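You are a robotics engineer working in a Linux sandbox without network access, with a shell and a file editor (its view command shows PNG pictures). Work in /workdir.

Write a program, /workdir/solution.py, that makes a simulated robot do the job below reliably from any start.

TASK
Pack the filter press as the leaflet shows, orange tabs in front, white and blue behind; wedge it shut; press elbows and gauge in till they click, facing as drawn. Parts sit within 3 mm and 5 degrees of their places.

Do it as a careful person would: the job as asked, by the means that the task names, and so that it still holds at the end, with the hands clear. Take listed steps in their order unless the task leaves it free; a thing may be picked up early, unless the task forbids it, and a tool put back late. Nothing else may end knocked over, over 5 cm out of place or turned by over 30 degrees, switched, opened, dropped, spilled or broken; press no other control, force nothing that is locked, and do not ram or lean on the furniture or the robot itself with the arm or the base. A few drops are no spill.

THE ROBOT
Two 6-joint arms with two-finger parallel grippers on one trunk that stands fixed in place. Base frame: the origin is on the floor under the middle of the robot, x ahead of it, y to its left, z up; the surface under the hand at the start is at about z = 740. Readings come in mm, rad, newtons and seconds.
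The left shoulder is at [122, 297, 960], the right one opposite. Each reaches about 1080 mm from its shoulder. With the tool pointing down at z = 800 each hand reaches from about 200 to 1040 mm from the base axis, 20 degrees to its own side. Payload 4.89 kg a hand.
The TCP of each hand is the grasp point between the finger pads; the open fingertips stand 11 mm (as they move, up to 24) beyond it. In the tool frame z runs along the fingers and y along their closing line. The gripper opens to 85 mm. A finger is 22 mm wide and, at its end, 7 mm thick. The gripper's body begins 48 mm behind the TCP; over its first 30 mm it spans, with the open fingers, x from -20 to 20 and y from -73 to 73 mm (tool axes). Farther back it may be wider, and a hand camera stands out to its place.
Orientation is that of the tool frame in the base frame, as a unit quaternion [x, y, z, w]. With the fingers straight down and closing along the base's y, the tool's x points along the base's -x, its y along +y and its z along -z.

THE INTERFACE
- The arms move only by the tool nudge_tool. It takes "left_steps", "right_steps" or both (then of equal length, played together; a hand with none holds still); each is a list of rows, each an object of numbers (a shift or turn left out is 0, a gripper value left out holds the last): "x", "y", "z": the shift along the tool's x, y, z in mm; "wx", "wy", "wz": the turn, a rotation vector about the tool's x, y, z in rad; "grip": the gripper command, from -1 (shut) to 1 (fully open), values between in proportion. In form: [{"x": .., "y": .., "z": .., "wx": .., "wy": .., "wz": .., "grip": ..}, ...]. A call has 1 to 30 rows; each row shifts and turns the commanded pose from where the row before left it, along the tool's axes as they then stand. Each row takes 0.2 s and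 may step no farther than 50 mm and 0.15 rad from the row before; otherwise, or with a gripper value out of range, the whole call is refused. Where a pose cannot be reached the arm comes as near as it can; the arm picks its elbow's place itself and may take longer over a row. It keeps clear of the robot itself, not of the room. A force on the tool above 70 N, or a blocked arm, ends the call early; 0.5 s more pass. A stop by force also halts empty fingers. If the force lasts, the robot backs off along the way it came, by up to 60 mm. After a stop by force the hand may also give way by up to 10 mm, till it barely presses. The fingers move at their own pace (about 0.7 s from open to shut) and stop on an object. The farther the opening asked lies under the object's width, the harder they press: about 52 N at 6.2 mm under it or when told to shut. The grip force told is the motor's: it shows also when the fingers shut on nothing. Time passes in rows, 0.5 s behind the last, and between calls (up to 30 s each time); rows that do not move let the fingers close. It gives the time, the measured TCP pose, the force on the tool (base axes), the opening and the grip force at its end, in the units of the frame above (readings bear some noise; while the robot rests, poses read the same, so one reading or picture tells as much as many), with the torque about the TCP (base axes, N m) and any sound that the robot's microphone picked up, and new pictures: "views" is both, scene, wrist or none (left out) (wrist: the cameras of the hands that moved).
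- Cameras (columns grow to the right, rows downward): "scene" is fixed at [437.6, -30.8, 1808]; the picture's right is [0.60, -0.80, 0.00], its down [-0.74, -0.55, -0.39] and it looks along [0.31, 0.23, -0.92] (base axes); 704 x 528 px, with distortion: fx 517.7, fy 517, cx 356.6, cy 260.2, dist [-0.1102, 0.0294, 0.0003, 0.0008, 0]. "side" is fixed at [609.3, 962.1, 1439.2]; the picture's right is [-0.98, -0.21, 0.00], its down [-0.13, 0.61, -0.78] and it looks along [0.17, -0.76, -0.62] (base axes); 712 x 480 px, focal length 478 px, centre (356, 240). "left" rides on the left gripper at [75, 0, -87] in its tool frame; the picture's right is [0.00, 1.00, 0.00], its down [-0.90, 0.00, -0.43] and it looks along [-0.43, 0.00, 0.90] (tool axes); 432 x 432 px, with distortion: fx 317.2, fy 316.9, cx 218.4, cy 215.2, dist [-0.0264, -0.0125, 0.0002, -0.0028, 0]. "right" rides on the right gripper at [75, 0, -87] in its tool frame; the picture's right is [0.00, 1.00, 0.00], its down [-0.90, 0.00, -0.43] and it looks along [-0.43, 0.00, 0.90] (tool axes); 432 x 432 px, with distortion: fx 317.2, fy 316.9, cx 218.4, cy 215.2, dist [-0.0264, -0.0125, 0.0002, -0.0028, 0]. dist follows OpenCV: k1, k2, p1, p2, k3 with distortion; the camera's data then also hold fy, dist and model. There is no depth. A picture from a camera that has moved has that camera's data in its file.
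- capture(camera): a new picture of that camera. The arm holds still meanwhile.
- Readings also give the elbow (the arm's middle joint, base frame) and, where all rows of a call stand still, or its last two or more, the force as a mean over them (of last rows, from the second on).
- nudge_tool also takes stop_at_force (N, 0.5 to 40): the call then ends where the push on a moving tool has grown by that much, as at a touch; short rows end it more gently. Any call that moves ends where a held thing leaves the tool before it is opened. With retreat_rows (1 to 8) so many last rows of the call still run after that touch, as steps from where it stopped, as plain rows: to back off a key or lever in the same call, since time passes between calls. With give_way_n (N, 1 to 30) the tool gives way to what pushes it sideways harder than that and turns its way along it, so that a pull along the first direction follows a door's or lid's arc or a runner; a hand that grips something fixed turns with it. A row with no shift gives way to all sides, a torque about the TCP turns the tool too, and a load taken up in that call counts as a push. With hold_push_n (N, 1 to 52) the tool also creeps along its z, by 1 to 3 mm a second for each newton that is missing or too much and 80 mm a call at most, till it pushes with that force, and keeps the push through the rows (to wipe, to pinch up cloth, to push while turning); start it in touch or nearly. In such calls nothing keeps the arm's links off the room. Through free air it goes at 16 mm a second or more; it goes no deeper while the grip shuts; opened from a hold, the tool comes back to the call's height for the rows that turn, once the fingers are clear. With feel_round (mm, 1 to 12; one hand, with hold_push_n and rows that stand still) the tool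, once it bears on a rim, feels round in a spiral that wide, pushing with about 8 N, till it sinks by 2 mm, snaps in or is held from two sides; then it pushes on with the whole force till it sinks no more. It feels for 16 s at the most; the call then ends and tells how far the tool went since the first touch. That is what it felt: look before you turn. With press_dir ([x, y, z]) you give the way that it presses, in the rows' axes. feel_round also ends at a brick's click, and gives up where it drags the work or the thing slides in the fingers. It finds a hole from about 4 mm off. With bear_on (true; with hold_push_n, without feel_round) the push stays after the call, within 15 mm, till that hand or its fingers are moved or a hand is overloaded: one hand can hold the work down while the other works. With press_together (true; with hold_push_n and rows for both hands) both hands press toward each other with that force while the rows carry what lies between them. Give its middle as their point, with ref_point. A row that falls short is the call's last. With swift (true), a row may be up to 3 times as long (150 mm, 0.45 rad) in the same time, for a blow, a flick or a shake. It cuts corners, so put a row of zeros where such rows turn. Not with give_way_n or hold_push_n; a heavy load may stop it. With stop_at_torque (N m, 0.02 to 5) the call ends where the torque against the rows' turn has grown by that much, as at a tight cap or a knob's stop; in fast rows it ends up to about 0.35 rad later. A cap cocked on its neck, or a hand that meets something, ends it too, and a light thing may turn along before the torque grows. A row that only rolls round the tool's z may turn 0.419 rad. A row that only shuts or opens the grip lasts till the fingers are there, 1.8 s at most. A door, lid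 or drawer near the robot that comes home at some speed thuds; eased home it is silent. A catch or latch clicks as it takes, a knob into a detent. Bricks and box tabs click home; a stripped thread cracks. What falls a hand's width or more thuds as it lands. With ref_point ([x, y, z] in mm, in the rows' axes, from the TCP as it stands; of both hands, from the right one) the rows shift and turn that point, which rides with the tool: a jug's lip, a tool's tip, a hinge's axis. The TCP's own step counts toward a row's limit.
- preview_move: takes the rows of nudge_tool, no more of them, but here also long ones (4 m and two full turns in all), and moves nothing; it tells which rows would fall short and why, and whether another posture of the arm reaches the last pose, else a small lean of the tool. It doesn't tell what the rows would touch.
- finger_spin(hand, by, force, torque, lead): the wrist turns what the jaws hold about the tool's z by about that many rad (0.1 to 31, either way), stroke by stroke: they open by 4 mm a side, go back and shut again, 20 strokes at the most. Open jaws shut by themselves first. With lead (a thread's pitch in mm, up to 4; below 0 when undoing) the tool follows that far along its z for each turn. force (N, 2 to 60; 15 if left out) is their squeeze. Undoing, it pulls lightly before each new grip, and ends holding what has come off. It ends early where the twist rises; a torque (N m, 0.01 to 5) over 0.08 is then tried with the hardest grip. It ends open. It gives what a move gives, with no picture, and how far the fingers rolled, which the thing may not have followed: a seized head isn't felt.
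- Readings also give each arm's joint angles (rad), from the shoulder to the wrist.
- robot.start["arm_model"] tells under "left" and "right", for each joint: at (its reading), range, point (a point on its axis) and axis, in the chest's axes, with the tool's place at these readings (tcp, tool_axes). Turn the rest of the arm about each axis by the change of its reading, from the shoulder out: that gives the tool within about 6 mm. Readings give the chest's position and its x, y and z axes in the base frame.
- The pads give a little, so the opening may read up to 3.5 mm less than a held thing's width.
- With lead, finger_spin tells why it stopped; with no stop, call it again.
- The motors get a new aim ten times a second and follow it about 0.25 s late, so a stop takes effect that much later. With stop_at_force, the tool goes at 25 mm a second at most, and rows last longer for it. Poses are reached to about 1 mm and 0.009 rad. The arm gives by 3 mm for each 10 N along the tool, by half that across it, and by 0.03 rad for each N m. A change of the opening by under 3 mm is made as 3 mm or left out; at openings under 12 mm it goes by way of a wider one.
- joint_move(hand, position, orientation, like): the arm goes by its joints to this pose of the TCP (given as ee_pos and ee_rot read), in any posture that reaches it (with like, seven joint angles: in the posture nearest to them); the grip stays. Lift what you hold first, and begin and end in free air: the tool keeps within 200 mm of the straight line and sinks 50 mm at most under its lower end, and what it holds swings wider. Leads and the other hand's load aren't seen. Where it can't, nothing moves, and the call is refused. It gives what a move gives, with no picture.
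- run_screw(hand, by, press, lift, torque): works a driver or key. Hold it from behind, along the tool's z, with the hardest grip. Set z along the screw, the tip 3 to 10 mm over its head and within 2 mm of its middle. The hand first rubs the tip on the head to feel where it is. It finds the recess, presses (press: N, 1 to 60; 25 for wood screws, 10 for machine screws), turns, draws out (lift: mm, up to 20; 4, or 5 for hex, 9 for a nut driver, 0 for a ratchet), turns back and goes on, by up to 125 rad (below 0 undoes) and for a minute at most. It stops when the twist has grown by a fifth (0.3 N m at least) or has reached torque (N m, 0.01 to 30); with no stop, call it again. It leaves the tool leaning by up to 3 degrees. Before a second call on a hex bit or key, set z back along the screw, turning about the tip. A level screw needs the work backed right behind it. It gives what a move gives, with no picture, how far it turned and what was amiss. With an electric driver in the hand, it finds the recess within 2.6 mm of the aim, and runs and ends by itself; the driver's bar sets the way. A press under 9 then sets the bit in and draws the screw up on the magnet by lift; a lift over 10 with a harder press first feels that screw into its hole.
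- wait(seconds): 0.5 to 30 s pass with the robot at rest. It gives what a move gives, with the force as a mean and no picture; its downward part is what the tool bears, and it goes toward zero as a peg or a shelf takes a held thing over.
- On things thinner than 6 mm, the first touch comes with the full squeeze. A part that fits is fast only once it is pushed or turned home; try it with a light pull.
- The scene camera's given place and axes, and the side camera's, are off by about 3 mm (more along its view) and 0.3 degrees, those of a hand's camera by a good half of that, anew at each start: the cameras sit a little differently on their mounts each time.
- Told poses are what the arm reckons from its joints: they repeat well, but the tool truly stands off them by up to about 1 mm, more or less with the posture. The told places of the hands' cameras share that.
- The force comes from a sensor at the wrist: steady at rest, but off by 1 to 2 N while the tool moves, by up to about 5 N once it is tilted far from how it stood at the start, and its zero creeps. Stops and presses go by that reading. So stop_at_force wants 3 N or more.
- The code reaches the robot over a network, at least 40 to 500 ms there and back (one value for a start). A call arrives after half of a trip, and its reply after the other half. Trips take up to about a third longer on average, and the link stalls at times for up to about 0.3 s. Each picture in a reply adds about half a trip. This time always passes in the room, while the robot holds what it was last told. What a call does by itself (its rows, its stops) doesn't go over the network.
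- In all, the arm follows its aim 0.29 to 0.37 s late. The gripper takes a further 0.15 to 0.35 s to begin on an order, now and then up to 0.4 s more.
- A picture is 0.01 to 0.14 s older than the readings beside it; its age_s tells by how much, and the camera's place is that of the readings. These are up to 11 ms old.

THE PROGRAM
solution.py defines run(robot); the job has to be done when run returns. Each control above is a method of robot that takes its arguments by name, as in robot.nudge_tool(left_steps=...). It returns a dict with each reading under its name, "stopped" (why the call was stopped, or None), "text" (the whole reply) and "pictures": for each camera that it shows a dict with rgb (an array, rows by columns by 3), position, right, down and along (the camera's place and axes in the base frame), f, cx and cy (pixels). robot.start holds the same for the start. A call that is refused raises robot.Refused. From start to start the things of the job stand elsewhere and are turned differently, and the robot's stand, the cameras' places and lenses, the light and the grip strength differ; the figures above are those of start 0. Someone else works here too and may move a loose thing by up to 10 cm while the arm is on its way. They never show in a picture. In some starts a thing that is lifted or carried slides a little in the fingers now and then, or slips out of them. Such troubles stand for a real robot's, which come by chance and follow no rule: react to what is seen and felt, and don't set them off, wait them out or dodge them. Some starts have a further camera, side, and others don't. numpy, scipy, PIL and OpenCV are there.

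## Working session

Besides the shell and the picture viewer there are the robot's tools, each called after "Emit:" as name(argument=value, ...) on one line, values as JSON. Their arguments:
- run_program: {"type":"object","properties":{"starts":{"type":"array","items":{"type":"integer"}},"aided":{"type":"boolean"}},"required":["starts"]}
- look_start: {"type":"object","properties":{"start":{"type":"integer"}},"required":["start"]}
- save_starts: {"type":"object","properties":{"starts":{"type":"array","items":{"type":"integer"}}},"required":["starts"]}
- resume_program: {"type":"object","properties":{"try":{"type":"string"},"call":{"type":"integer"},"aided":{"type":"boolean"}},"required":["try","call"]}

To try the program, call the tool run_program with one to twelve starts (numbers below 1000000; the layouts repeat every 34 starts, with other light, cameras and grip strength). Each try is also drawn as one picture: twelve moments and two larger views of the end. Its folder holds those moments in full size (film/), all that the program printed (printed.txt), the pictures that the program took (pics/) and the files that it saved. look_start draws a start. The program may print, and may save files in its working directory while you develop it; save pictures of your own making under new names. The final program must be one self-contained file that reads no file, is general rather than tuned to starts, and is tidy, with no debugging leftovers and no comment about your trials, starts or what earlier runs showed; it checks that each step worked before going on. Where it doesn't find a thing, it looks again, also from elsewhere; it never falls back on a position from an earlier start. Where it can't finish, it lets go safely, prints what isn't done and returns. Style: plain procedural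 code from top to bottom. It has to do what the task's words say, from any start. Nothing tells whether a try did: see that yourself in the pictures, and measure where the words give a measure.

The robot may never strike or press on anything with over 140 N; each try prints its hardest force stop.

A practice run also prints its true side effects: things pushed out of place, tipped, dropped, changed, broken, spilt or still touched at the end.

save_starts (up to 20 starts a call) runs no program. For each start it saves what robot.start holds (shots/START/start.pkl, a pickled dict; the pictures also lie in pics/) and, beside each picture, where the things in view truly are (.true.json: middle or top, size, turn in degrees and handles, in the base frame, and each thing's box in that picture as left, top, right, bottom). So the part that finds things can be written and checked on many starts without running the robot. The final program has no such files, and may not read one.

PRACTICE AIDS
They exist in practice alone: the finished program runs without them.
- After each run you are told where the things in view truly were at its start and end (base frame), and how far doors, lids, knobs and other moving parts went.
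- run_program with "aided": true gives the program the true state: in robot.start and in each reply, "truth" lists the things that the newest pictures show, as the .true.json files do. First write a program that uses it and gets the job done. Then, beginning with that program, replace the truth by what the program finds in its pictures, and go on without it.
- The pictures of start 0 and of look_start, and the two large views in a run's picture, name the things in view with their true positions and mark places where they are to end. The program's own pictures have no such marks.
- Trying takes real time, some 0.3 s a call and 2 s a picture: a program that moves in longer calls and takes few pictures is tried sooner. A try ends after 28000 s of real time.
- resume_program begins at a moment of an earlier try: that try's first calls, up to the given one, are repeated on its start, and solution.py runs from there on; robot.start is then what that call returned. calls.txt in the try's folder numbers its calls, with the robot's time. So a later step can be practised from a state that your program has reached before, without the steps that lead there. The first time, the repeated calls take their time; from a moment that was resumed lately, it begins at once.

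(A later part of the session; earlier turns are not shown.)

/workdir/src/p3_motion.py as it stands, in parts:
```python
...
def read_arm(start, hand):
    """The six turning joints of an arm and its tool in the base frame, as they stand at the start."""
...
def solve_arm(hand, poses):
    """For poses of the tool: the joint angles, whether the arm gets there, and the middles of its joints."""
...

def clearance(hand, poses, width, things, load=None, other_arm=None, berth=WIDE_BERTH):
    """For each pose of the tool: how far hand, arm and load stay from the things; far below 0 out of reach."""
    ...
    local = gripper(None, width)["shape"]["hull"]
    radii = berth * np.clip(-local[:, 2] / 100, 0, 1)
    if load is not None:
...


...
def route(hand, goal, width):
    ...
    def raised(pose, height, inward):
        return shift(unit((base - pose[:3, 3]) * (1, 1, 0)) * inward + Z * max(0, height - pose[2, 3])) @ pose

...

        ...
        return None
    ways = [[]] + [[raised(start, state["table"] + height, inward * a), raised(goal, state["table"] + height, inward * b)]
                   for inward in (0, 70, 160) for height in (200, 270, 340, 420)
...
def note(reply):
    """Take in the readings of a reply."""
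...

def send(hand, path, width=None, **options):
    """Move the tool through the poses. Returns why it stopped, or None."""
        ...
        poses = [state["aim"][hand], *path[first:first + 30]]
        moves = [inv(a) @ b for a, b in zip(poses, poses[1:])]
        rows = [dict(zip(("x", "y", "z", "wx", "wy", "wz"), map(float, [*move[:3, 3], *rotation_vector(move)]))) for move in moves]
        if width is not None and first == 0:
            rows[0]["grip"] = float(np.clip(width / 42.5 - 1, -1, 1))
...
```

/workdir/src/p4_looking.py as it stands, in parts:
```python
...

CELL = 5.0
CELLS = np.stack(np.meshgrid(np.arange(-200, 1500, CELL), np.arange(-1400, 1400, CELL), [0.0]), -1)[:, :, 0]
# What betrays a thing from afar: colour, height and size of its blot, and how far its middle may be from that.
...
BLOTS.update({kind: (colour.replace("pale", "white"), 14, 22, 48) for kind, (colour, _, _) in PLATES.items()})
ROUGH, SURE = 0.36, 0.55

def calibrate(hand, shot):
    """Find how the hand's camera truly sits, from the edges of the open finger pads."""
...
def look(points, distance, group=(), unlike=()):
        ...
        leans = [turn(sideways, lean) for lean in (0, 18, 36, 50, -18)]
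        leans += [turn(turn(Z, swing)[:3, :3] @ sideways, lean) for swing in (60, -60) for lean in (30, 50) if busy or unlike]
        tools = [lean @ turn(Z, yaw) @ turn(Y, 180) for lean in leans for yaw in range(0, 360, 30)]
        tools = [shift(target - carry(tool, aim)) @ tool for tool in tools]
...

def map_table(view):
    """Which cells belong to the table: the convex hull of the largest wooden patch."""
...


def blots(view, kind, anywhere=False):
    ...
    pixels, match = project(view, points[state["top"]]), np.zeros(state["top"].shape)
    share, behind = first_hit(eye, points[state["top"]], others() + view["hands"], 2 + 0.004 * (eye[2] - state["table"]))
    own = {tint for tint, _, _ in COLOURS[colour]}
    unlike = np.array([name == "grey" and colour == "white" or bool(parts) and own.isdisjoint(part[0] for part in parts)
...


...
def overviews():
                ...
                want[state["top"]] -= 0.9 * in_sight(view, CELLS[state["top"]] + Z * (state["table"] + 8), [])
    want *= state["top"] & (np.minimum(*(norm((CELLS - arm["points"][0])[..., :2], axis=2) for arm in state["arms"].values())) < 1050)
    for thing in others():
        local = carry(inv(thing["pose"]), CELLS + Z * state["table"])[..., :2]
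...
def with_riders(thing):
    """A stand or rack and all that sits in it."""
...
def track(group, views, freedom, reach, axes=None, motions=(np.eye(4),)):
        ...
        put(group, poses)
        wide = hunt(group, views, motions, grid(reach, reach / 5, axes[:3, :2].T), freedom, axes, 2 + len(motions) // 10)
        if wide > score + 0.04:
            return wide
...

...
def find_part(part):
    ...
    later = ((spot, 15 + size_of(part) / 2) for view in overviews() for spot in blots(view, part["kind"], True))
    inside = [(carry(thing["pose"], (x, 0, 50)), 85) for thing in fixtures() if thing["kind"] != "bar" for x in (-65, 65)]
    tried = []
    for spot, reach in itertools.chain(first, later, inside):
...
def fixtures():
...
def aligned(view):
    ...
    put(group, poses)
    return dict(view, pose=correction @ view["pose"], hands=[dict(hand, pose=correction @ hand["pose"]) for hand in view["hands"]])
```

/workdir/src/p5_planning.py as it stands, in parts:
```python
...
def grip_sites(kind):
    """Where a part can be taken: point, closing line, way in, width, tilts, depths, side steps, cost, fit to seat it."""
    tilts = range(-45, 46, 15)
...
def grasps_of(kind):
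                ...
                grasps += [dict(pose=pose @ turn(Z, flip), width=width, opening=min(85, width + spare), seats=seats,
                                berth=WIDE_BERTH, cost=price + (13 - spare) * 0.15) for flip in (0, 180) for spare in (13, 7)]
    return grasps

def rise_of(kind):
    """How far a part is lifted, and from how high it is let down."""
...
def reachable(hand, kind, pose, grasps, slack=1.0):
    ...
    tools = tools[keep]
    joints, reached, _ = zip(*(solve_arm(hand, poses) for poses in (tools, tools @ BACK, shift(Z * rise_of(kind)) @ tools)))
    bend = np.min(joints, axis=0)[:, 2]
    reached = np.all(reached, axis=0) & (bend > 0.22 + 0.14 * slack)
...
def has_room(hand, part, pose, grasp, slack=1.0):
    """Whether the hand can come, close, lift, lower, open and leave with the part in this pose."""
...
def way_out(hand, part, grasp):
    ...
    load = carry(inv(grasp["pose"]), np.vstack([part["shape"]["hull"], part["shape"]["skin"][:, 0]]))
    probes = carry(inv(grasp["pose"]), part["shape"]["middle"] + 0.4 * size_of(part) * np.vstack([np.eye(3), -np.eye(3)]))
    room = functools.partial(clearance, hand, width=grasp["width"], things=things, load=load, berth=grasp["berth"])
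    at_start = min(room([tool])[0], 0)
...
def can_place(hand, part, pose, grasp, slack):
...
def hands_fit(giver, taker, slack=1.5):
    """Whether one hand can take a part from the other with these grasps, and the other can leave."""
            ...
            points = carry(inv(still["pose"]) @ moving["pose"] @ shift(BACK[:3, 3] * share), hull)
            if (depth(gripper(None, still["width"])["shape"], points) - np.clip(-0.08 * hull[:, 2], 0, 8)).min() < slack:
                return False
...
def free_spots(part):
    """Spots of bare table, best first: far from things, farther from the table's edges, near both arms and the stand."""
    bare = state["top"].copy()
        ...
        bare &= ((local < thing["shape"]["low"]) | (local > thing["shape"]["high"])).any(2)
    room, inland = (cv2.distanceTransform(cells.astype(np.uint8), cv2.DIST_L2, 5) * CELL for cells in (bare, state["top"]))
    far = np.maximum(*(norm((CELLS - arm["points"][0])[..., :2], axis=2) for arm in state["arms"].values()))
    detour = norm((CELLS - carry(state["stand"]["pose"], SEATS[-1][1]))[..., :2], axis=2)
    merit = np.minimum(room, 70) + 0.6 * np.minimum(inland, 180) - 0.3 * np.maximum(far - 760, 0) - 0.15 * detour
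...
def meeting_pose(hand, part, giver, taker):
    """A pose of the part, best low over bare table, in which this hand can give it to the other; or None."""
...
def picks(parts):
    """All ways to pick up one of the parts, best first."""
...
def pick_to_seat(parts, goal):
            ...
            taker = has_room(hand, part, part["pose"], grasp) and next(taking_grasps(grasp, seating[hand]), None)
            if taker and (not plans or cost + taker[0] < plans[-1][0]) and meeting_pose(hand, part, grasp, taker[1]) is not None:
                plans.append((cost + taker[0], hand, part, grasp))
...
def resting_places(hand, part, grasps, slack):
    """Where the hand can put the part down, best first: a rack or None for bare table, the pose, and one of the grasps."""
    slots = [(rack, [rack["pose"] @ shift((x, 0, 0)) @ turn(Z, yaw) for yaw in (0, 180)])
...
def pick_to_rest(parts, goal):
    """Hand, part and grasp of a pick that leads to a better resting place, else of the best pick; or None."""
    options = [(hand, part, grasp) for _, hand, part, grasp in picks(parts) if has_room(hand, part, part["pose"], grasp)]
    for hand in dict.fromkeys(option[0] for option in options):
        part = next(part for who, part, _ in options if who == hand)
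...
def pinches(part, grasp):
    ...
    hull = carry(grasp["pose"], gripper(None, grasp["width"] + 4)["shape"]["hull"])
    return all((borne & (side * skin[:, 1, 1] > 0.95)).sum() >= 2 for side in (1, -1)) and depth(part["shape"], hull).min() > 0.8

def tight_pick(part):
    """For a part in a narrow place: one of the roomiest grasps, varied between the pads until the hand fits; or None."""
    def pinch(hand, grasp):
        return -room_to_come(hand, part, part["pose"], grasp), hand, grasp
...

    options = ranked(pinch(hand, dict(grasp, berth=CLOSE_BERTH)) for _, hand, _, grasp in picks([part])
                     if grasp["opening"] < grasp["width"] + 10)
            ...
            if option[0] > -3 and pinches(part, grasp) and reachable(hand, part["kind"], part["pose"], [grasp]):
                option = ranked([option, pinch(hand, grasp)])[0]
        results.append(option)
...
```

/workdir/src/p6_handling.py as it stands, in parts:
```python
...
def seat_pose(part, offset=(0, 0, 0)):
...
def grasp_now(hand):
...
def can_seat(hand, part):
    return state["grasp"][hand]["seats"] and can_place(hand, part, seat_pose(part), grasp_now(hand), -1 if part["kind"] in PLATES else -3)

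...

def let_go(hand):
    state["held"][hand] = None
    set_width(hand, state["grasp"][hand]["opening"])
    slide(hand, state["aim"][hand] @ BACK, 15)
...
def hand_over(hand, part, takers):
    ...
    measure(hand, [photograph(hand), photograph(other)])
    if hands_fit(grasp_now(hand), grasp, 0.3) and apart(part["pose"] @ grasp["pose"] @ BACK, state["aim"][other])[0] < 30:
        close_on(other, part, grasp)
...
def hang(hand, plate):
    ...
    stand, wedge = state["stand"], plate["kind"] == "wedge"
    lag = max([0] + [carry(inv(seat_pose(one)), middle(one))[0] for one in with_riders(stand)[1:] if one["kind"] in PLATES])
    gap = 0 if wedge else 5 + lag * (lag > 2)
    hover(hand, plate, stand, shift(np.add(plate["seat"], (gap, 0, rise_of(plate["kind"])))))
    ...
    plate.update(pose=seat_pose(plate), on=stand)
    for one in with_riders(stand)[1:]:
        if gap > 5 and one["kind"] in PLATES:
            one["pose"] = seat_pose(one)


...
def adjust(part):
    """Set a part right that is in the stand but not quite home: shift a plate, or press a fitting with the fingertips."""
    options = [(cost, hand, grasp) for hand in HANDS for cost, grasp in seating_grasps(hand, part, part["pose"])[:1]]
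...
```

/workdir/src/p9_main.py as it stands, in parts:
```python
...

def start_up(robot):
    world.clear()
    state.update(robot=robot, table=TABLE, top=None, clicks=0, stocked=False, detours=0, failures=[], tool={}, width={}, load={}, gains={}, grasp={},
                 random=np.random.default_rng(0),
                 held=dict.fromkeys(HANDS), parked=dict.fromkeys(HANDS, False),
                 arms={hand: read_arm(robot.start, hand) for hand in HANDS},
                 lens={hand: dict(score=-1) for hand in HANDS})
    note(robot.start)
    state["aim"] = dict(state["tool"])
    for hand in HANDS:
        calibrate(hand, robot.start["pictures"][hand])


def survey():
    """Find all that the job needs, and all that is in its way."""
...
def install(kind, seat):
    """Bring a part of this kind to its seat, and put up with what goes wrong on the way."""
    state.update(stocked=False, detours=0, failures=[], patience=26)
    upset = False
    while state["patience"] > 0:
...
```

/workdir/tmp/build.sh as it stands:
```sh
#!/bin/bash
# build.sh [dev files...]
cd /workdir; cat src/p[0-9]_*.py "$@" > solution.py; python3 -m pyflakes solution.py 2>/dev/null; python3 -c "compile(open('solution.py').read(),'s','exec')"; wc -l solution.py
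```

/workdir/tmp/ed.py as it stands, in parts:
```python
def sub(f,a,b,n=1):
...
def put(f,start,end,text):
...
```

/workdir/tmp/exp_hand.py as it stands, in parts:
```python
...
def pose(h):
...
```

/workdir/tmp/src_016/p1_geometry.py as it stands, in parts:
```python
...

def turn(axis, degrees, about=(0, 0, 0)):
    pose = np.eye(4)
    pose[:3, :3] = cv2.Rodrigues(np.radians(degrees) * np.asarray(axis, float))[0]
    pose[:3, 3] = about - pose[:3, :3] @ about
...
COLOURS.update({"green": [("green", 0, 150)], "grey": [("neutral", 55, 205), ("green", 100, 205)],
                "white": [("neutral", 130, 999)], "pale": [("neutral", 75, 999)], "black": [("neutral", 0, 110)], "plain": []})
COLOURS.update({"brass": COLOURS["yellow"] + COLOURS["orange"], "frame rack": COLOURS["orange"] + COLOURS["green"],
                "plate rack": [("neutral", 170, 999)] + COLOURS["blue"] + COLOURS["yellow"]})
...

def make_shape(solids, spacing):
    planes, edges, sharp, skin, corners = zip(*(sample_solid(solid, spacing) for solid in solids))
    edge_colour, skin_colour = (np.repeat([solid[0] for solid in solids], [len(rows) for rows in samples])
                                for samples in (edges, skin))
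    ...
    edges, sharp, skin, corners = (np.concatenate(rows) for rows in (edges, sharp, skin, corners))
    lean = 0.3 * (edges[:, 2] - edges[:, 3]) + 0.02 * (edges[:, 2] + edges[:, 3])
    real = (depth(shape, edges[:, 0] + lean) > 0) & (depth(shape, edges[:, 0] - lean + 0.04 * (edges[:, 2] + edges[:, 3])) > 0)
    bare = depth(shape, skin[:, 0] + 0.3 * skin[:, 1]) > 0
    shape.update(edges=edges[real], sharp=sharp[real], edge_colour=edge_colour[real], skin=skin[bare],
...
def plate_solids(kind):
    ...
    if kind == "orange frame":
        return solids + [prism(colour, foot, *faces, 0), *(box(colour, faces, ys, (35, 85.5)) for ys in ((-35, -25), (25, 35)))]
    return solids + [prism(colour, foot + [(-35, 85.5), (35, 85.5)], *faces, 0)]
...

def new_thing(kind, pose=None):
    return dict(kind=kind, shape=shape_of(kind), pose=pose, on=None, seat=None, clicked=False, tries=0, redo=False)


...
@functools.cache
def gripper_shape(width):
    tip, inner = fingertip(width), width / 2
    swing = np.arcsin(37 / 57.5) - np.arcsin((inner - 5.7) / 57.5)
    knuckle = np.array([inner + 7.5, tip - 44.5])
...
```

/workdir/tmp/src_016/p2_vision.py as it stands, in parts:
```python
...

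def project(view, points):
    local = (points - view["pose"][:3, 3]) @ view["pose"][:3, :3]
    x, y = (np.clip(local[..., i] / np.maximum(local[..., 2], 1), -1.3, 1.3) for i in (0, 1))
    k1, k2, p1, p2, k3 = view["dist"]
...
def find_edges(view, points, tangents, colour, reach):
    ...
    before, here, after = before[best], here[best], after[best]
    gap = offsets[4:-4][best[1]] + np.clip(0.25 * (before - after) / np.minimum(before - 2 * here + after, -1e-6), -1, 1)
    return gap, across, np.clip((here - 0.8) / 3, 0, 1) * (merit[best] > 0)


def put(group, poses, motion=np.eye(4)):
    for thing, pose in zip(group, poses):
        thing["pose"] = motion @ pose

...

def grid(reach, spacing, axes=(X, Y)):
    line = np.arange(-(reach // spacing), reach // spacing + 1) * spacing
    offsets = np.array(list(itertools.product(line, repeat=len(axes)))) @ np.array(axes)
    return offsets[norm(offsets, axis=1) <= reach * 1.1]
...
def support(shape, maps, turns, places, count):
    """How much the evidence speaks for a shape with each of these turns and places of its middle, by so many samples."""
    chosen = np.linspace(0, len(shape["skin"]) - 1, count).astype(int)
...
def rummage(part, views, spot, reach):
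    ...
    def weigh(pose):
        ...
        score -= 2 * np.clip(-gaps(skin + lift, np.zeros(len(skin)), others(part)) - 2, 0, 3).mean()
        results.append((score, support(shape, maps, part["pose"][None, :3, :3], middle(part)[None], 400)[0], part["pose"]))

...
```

```bash
cd /workdir; python3 - <<'E'
exec(open('/workdir/tmp/ed.py').read())
sub('p1','''"white": [("neutral", 130, 999)], "pale": [("neutral", 75, 999)], "black": [("neutral", 0, 110)], "plain": []})''','''"white": [("neutral", 130, 999)], "pale": [("neutral", 75, 999)], "black": [("neutral", 0, 110)],
                "plain": []})''')
sub('p1','''    lean = 0.3 * (edges[:, 2] - edges[:, 3]) + 0.02 * (edges[:, 2] + edges[:, 3])
    real = (depth(shape, edges[:, 0] + lean) > 0) & (depth(shape, edges[:, 0] - lean + 0.04 * (edges[:, 2] + edges[:, 3])) > 0)
''','''    above, aside = edges[:, 0] + 0.02 * (edges[:, 2] + edges[:, 3]), 0.3 * (edges[:, 2] - edges[:, 3])
    real = (depth(shape, above + aside) > 0) & (depth(shape, above - aside) > 0)
''')
sub('p1','def make_shape(solids, spacing):\n','def make_shape(solids, spacing):\n    """The planes of some solids, and samples of those edges and faces that no other of the solids covers."""\n')
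sub('p1','''        return solids + [prism(colour, foot, *faces, 0), *(box(colour, faces, ys, (35, 85.5)) for ys in ((-35, -25), (25, 35)))]''','''        posts = [box(colour, faces, ys, (35, 85.5)) for ys in ((-35, -25), (25, 35))]
        return solids + [prism(colour, foot, *faces, 0), *posts]''')
sub('p1','def new_thing(kind, pose=None):\n','def new_thing(kind, pose=None):\n    """A thing may sit on another one, be meant for a seat, have clicked into it, and be due to come out again."""\n')
sub('p1','def turn(axis, degrees, about=(0, 0, 0)):\n','def turn(axis, degrees, about=(0, 0, 0)):\n    """A turn about an axis through a point; a longer axis turns farther."""\n')
sub('p1','def gripper_shape(width):\n','def gripper_shape(width):\n    """The fingers, their links, the wrist and the camera at this opening, in the tool\'s frame."""\n')
sub('p2','''    gap = offsets[4:-4][best[1]] + np.clip(0.25 * (before - after) / np.minimum(before - 2 * here + after, -1e-6), -1, 1)
    return gap, across,''','''    peak = np.clip(0.25 * (before - after) / np.minimum(before - 2 * here + after, -1e-6), -1, 1)
    return offsets[4:-4][best[1]] + peak, across,''')
sub('p2','How much the evidence speaks for a shape with each of these turns and places of its middle, by so many samples.','How much the evidence speaks for a shape at each of these turns and places, by so many skin samples.')
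sub('p2','''        results.append((score, support(shape, maps, part["pose"][None, :3, :3], middle(part)[None], 400)[0], part["pose"]))''','''        backing = support(shape, maps, part["pose"][None, :3, :3], middle(part)[None], 400)[0]
        results.append((score, backing, part["pose"]))''')
sub('p2','def project(view, points):\n','def project(view, points):\n    """The pixels at which a view shows these points."""\n')
sub('p2','def put(group, poses, motion=np.eye(4)):\n','def put(group, poses, motion=np.eye(4)):\n    """Give the things these poses, after a motion."""\n')
sub('p2','def grid(reach, spacing, axes=(X, Y)):\n','def grid(reach, spacing, axes=(X, Y)):\n    """Offsets along the axes that fill a disc or a ball."""\n')
sub('p3','''        return shift(unit((base - pose[:3, 3]) * (1, 1, 0)) * inward + Z * max(0, height - pose[2, 3])) @ pose''','''        rise = max(0, state["table"] + height - pose[2, 3])
        return shift(unit((base - pose[:3, 3]) * (1, 1, 0)) * inward + Z * rise) @ pose''')
sub('p3','''raised(start, state["table"] + height, inward * a), raised(goal, state["table"] + height, inward * b)''','''raised(start, height, inward * a), raised(goal, height, inward * b)''')
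sub('p3','''        moves = [inv(a) @ b for a, b in zip(poses, poses[1:])]
        rows = [dict(zip(("x", "y", "z", "wx", "wy", "wz"), map(float, [*move[:3, 3], *rotation_vector(move)]))) for move in moves]
''','''        rows = [row_for(inv(a) @ b) for a, b in zip(poses, poses[1:])]
''')
sub('p3','def send(hand,','''def row_for(move):
    return dict(zip(("x", "y", "z", "wx", "wy", "wz"), map(float, [*move[:3, 3], *rotation_vector(move)])))


def send(hand,''')
sub('p4','''        leans += [turn(turn(Z, swing)[:3, :3] @ sideways, lean) for swing in (60, -60) for lean in (30, 50) if busy or unlike]
''','''        if busy or unlike:
            leans += [turn(turn(Z, swing)[:3, :3] @ sideways, lean) for swing in (60, -60) for lean in (30, 50)]
''')
sub('p4','''    share, behind = first_hit(eye, points[state["top"]], others() + view["hands"], 2 + 0.004 * (eye[2] - state["table"]))
''','''    blur = 2 + 0.004 * (eye[2] - state["table"])
    share, behind = first_hit(eye, points[state["top"]], others() + view["hands"], blur)
''')
sub('p4','''    want *= state["top"] & (np.minimum(*(norm((CELLS - arm["points"][0])[..., :2], axis=2) for arm in state["arms"].values())) < 1050)
''','''    want *= state["top"] & (arm_lengths().min(0) < 1050)
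''')
sub('p4','def map_table(view):','''def arm_lengths():
    """How far each cell is from each arm's shoulder, seen from above."""
    return np.array([norm((CELLS - arm["points"][0])[..., :2], axis=2) for arm in state["arms"].values()])


def map_table(view):''')
sub('p5','''    far = np.maximum(*(norm((CELLS - arm["points"][0])[..., :2], axis=2) for arm in state["arms"].values()))
''','''    far = arm_lengths().max(0)
''')
sub('p4','''        wide = hunt(group, views, motions, grid(reach, reach / 5, axes[:3, :2].T), freedom, axes, 2 + len(motions) // 10)
''','''        offsets = grid(reach, reach / 5, axes[:3, :2].T)
        wide = hunt(group, views, motions, offsets, freedom, axes, 2 + len(motions) // 10)
''')
sub('p4','''for thing in fixtures() if thing["kind"] != "bar" for x in (-65, 65)]''','''for thing in fixtures() if thing["kind"] != "bar"
              for x in (-65, 65)]''')
sub('p4','''    return dict(view, pose=correction @ view["pose"], hands=[dict(hand, pose=correction @ hand["pose"]) for hand in view["hands"]])''','''    hands = [dict(hand, pose=correction @ hand["pose"]) for hand in view["hands"]]
    return dict(view, pose=correction @ view["pose"], hands=hands)''')
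sub('p4','CELL = 5.0\n','# The table is mapped in square cells.\nCELL = 5.0\n')
sub('p4','ROUGH, SURE = 0.36, 0.55','# The agreement that is worth a closer look, and the one that is believed.\nROUGH, SURE = 0.36, 0.55')
sub('p5','Where a part can be taken: point, closing line, way in, width, tilts, depths, side steps, cost, fit to seat it.','Where to take a part: point, closing line, way in, width, tilts, depths, side steps, cost, fit to seat it.')
sub('p5','''cost=price + (13 - spare) * 0.15) for flip''','''cost=price + (13 - spare) * 0.15)
                           for flip''')
sub('p5','''    joints, reached, _ = zip(*(solve_arm(hand, poses) for poses in (tools, tools @ BACK, shift(Z * rise_of(kind)) @ tools)))
''','''    stages = tools, tools @ BACK, shift(Z * rise_of(kind)) @ tools
    joints, reached, _ = zip(*(solve_arm(hand, poses) for poses in stages))
''')
sub('p5','''    probes = carry(inv(grasp["pose"]), part["shape"]["middle"] + 0.4 * size_of(part) * np.vstack([np.eye(3), -np.eye(3)]))
''','''    probes = carry(inv(grasp["pose"]), part["shape"]["middle"] + 0.4 * size_of(part) * np.array([X, Y, Z, -X, -Y, -Z]))
''')
sub('p5','''            if (depth(gripper(None, still["width"])["shape"], points) - np.clip(-0.08 * hull[:, 2], 0, 8)).min() < slack:''','''            if (depth(gripper(None, still["width"])["shape"], points) - berths(hull, WIDE_BERTH)).min() < slack:''')
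sub('p3','radii = berth * np.clip(-local[:, 2] / 100, 0, 1)','radii = berths(local, berth)')
sub('p3','def clearance(','''def berths(hull, berth):
    """The room that each point of a gripper keeps: none at the fingertips, the whole berth at the wrist."""
    return berth * np.clip(-hull[:, 2] / 100, 0, 1)


def clearance(''')
sub('p5',"Spots of bare table, best first: far from things, farther from the table's edges, near both arms and the stand.","Spots of bare table, best first: far from things and from the table's edges, near both arms and the stand.")
sub('p5','''    room, inland = (cv2.distanceTransform(cells.astype(np.uint8), cv2.DIST_L2, 5) * CELL for cells in (bare, state["top"]))''','''    room, inland = (cv2.distanceTransform(np.uint8(cells), cv2.DIST_L2, 5) * CELL for cells in (bare, state["top"]))''')
sub('p5','''            if taker and (not plans or cost + taker[0] < plans[-1][0]) and meeting_pose(hand, part, grasp, taker[1]) is not None:''','''            better = taker and (not plans or cost + taker[0] < plans[-1][0])
            if better and meeting_pose(hand, part, grasp, taker[1]) is not None:''')
sub('p5','Where the hand can put the part down, best first: a rack or None for bare table, the pose, and one of the grasps.','Where the hand can put the part down, best first: a rack (None for bare table), the pose and the grasp.')
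sub('p5','''for _, hand, part, grasp in picks(parts) if has_room(hand, part, part["pose"], grasp)]''','''for _, hand, part, grasp in picks(parts)
               if has_room(hand, part, part["pose"], grasp)]''')
sub('p5','''    return all((borne & (side * skin[:, 1, 1] > 0.95)).sum() >= 2 for side in (1, -1)) and depth(part["shape"], hull).min() > 0.8''','''    contacts = min((borne & (side * skin[:, 1, 1] > 0.95)).sum() for side in (1, -1))
    return contacts >= 2 and depth(part["shape"], hull).min() > 0.8''')
sub('p5','For a part in a narrow place: one of the roomiest grasps, varied between the pads until the hand fits; or None.','For a part in a narrow place: a pick whose grasp is varied between the pads until the hand fits; or None.')
sub('p5','def pinch(hand, grasp):','def rated(hand, grasp):');sub('p5','ranked(pinch(hand,','ranked(rated(hand,');sub('p5','[option, pinch(hand, grasp)]','[option, rated(hand, grasp)]')
sub('p6','''    return state["grasp"][hand]["seats"] and can_place(hand, part, seat_pose(part), grasp_now(hand), -1 if part["kind"] in PLATES else -3)''','''    slack = -1 if part["kind"] in PLATES else -3
    return state["grasp"][hand]["seats"] and can_place(hand, part, seat_pose(part), grasp_now(hand), slack)''')
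sub('p6','''    if hands_fit(grasp_now(hand), grasp, 0.3) and apart(part["pose"] @ grasp["pose"] @ BACK, state["aim"][other])[0] < 30:''','''    astray, _ = apart(part["pose"] @ grasp["pose"] @ BACK, state["aim"][other])
    if hands_fit(grasp_now(hand), grasp, 0.3) and astray < 30:''')
sub('p6','''    lag = max([0] + [carry(inv(seat_pose(one)), middle(one))[0] for one in with_riders(stand)[1:] if one["kind"] in PLATES])
''','''    pack = [one for one in with_riders(stand) if one["kind"] in PLATES]
    lag = max([0] + [carry(inv(seat_pose(one)), middle(one))[0] for one in pack])
''')
sub('p6','''    for one in with_riders(stand)[1:]:
        if gap > 5 and one["kind"] in PLATES:
            one["pose"] = seat_pose(one)
''','''    if gap > 5:
        put(pack, [seat_pose(one) for one in pack])
''')
sub('p6','Set a part right that is in the stand but not quite home: shift a plate, or press a fitting with the fingertips.','Set a part right that is not quite home: shift a plate, or press a fitting with the fingertips.')
sub('p6','def let_go(hand):\n','def let_go(hand):\n    """Open the fingers a little and back off."""\n')
put('p9','def start_up(','def survey(','''
def start_up(robot):
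    """Take in the arms as they stand, and calibrate the hands' cameras."""
    world.clear()
    state.update(robot=robot, table=TABLE, top=None, random=np.random.default_rng(0), gains={}, clicks=0)
    # For each hand: its measured pose, opening and load, what it holds and how, its arm and its camera.
    state.update(tool={}, width={}, load={}, held=dict.fromkeys(HANDS), grasp={}, parked=dict.fromkeys(HANDS, False),
                 arms={hand: read_arm(robot.start, hand) for hand in HANDS},
                 lens={hand: dict(score=-1) for hand in HANDS})
    note(robot.start)
    state["aim"] = dict(state["tool"])
    for hand in HANDS:
        calibrate(hand, robot.start["pictures"][hand])
''')
sub('p9','''    state.update(stocked=False, detours=0, failures=[], patience=26)
''','''    # For this part: whether stock was taken, how often an arm found no way, the grasps that failed, the steps left.
    state.update(stocked=False, detours=0, failures=[], patience=26)
''')
E
tmp/build.sh; awk 'length>120{print FILENAME":"FNR": "$0}' src/*.py; grep -n 'state\["\(stocked\|detours\|failures\)"\]' src/*.py | cut -c1-110
```

```text
2166 solution.py
src/p4_looking.py:403:                if not state["stocked"]:
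src/p5_planning.py:65:    for who, failed in state["failures"]:
src/p5_planning.py:160:    return spots[state["detours"] % 8:] + spots[:state["detours"] % 8]
src/p6_handling.py:62:        if part["on"] and not state["stocked"]:
src/p6_handling.py:75:        state["failures"].append((hand, grasp["pose"]))
src/p6_handling.py:96:    state["failures"].append((hand, grasp["pose"]))
src/p6_handling.py:118:    heavy = state["load"][hand] - unloaded > 4 + 2 * (part["kind"] == "follower") + len
src/p6_handling.py:123:        state["failures"].append((hand, grasp["pose"]))
src/p9_main.py:63:        if not pick and not state["stocked"]:
src/p9_main.py:86:                upset, state["stocked"] = False, True
src/p9_main.py:94:                state["detours"] += 1
```

```bash
cd /workdir; python3 - <<'E'
exec(open('/workdir/tmp/ed.py').read())
sub('p9','''    # For this part: whether stock was taken, how often an arm found no way, the grasps that failed, the steps left.
    state.update(stocked=False, detours=0, failures=[], patience=26)
''','''    begin_afresh()
''')
sub('p9','def start_up(robot):','''def begin_afresh():
    """For the next part: no stock taken yet, no arm that found no way, no failed grasps, and all steps left."""
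    state.update(stocked=False, detours=0, failures=[], patience=26)


def start_up(robot):''')
sub('p9','''    note(robot.start)
''','''    begin_afresh()
    note(robot.start)
''')
E
tmp/build.sh tmp/dev_log.py
```

```text
2272 solution.py
```

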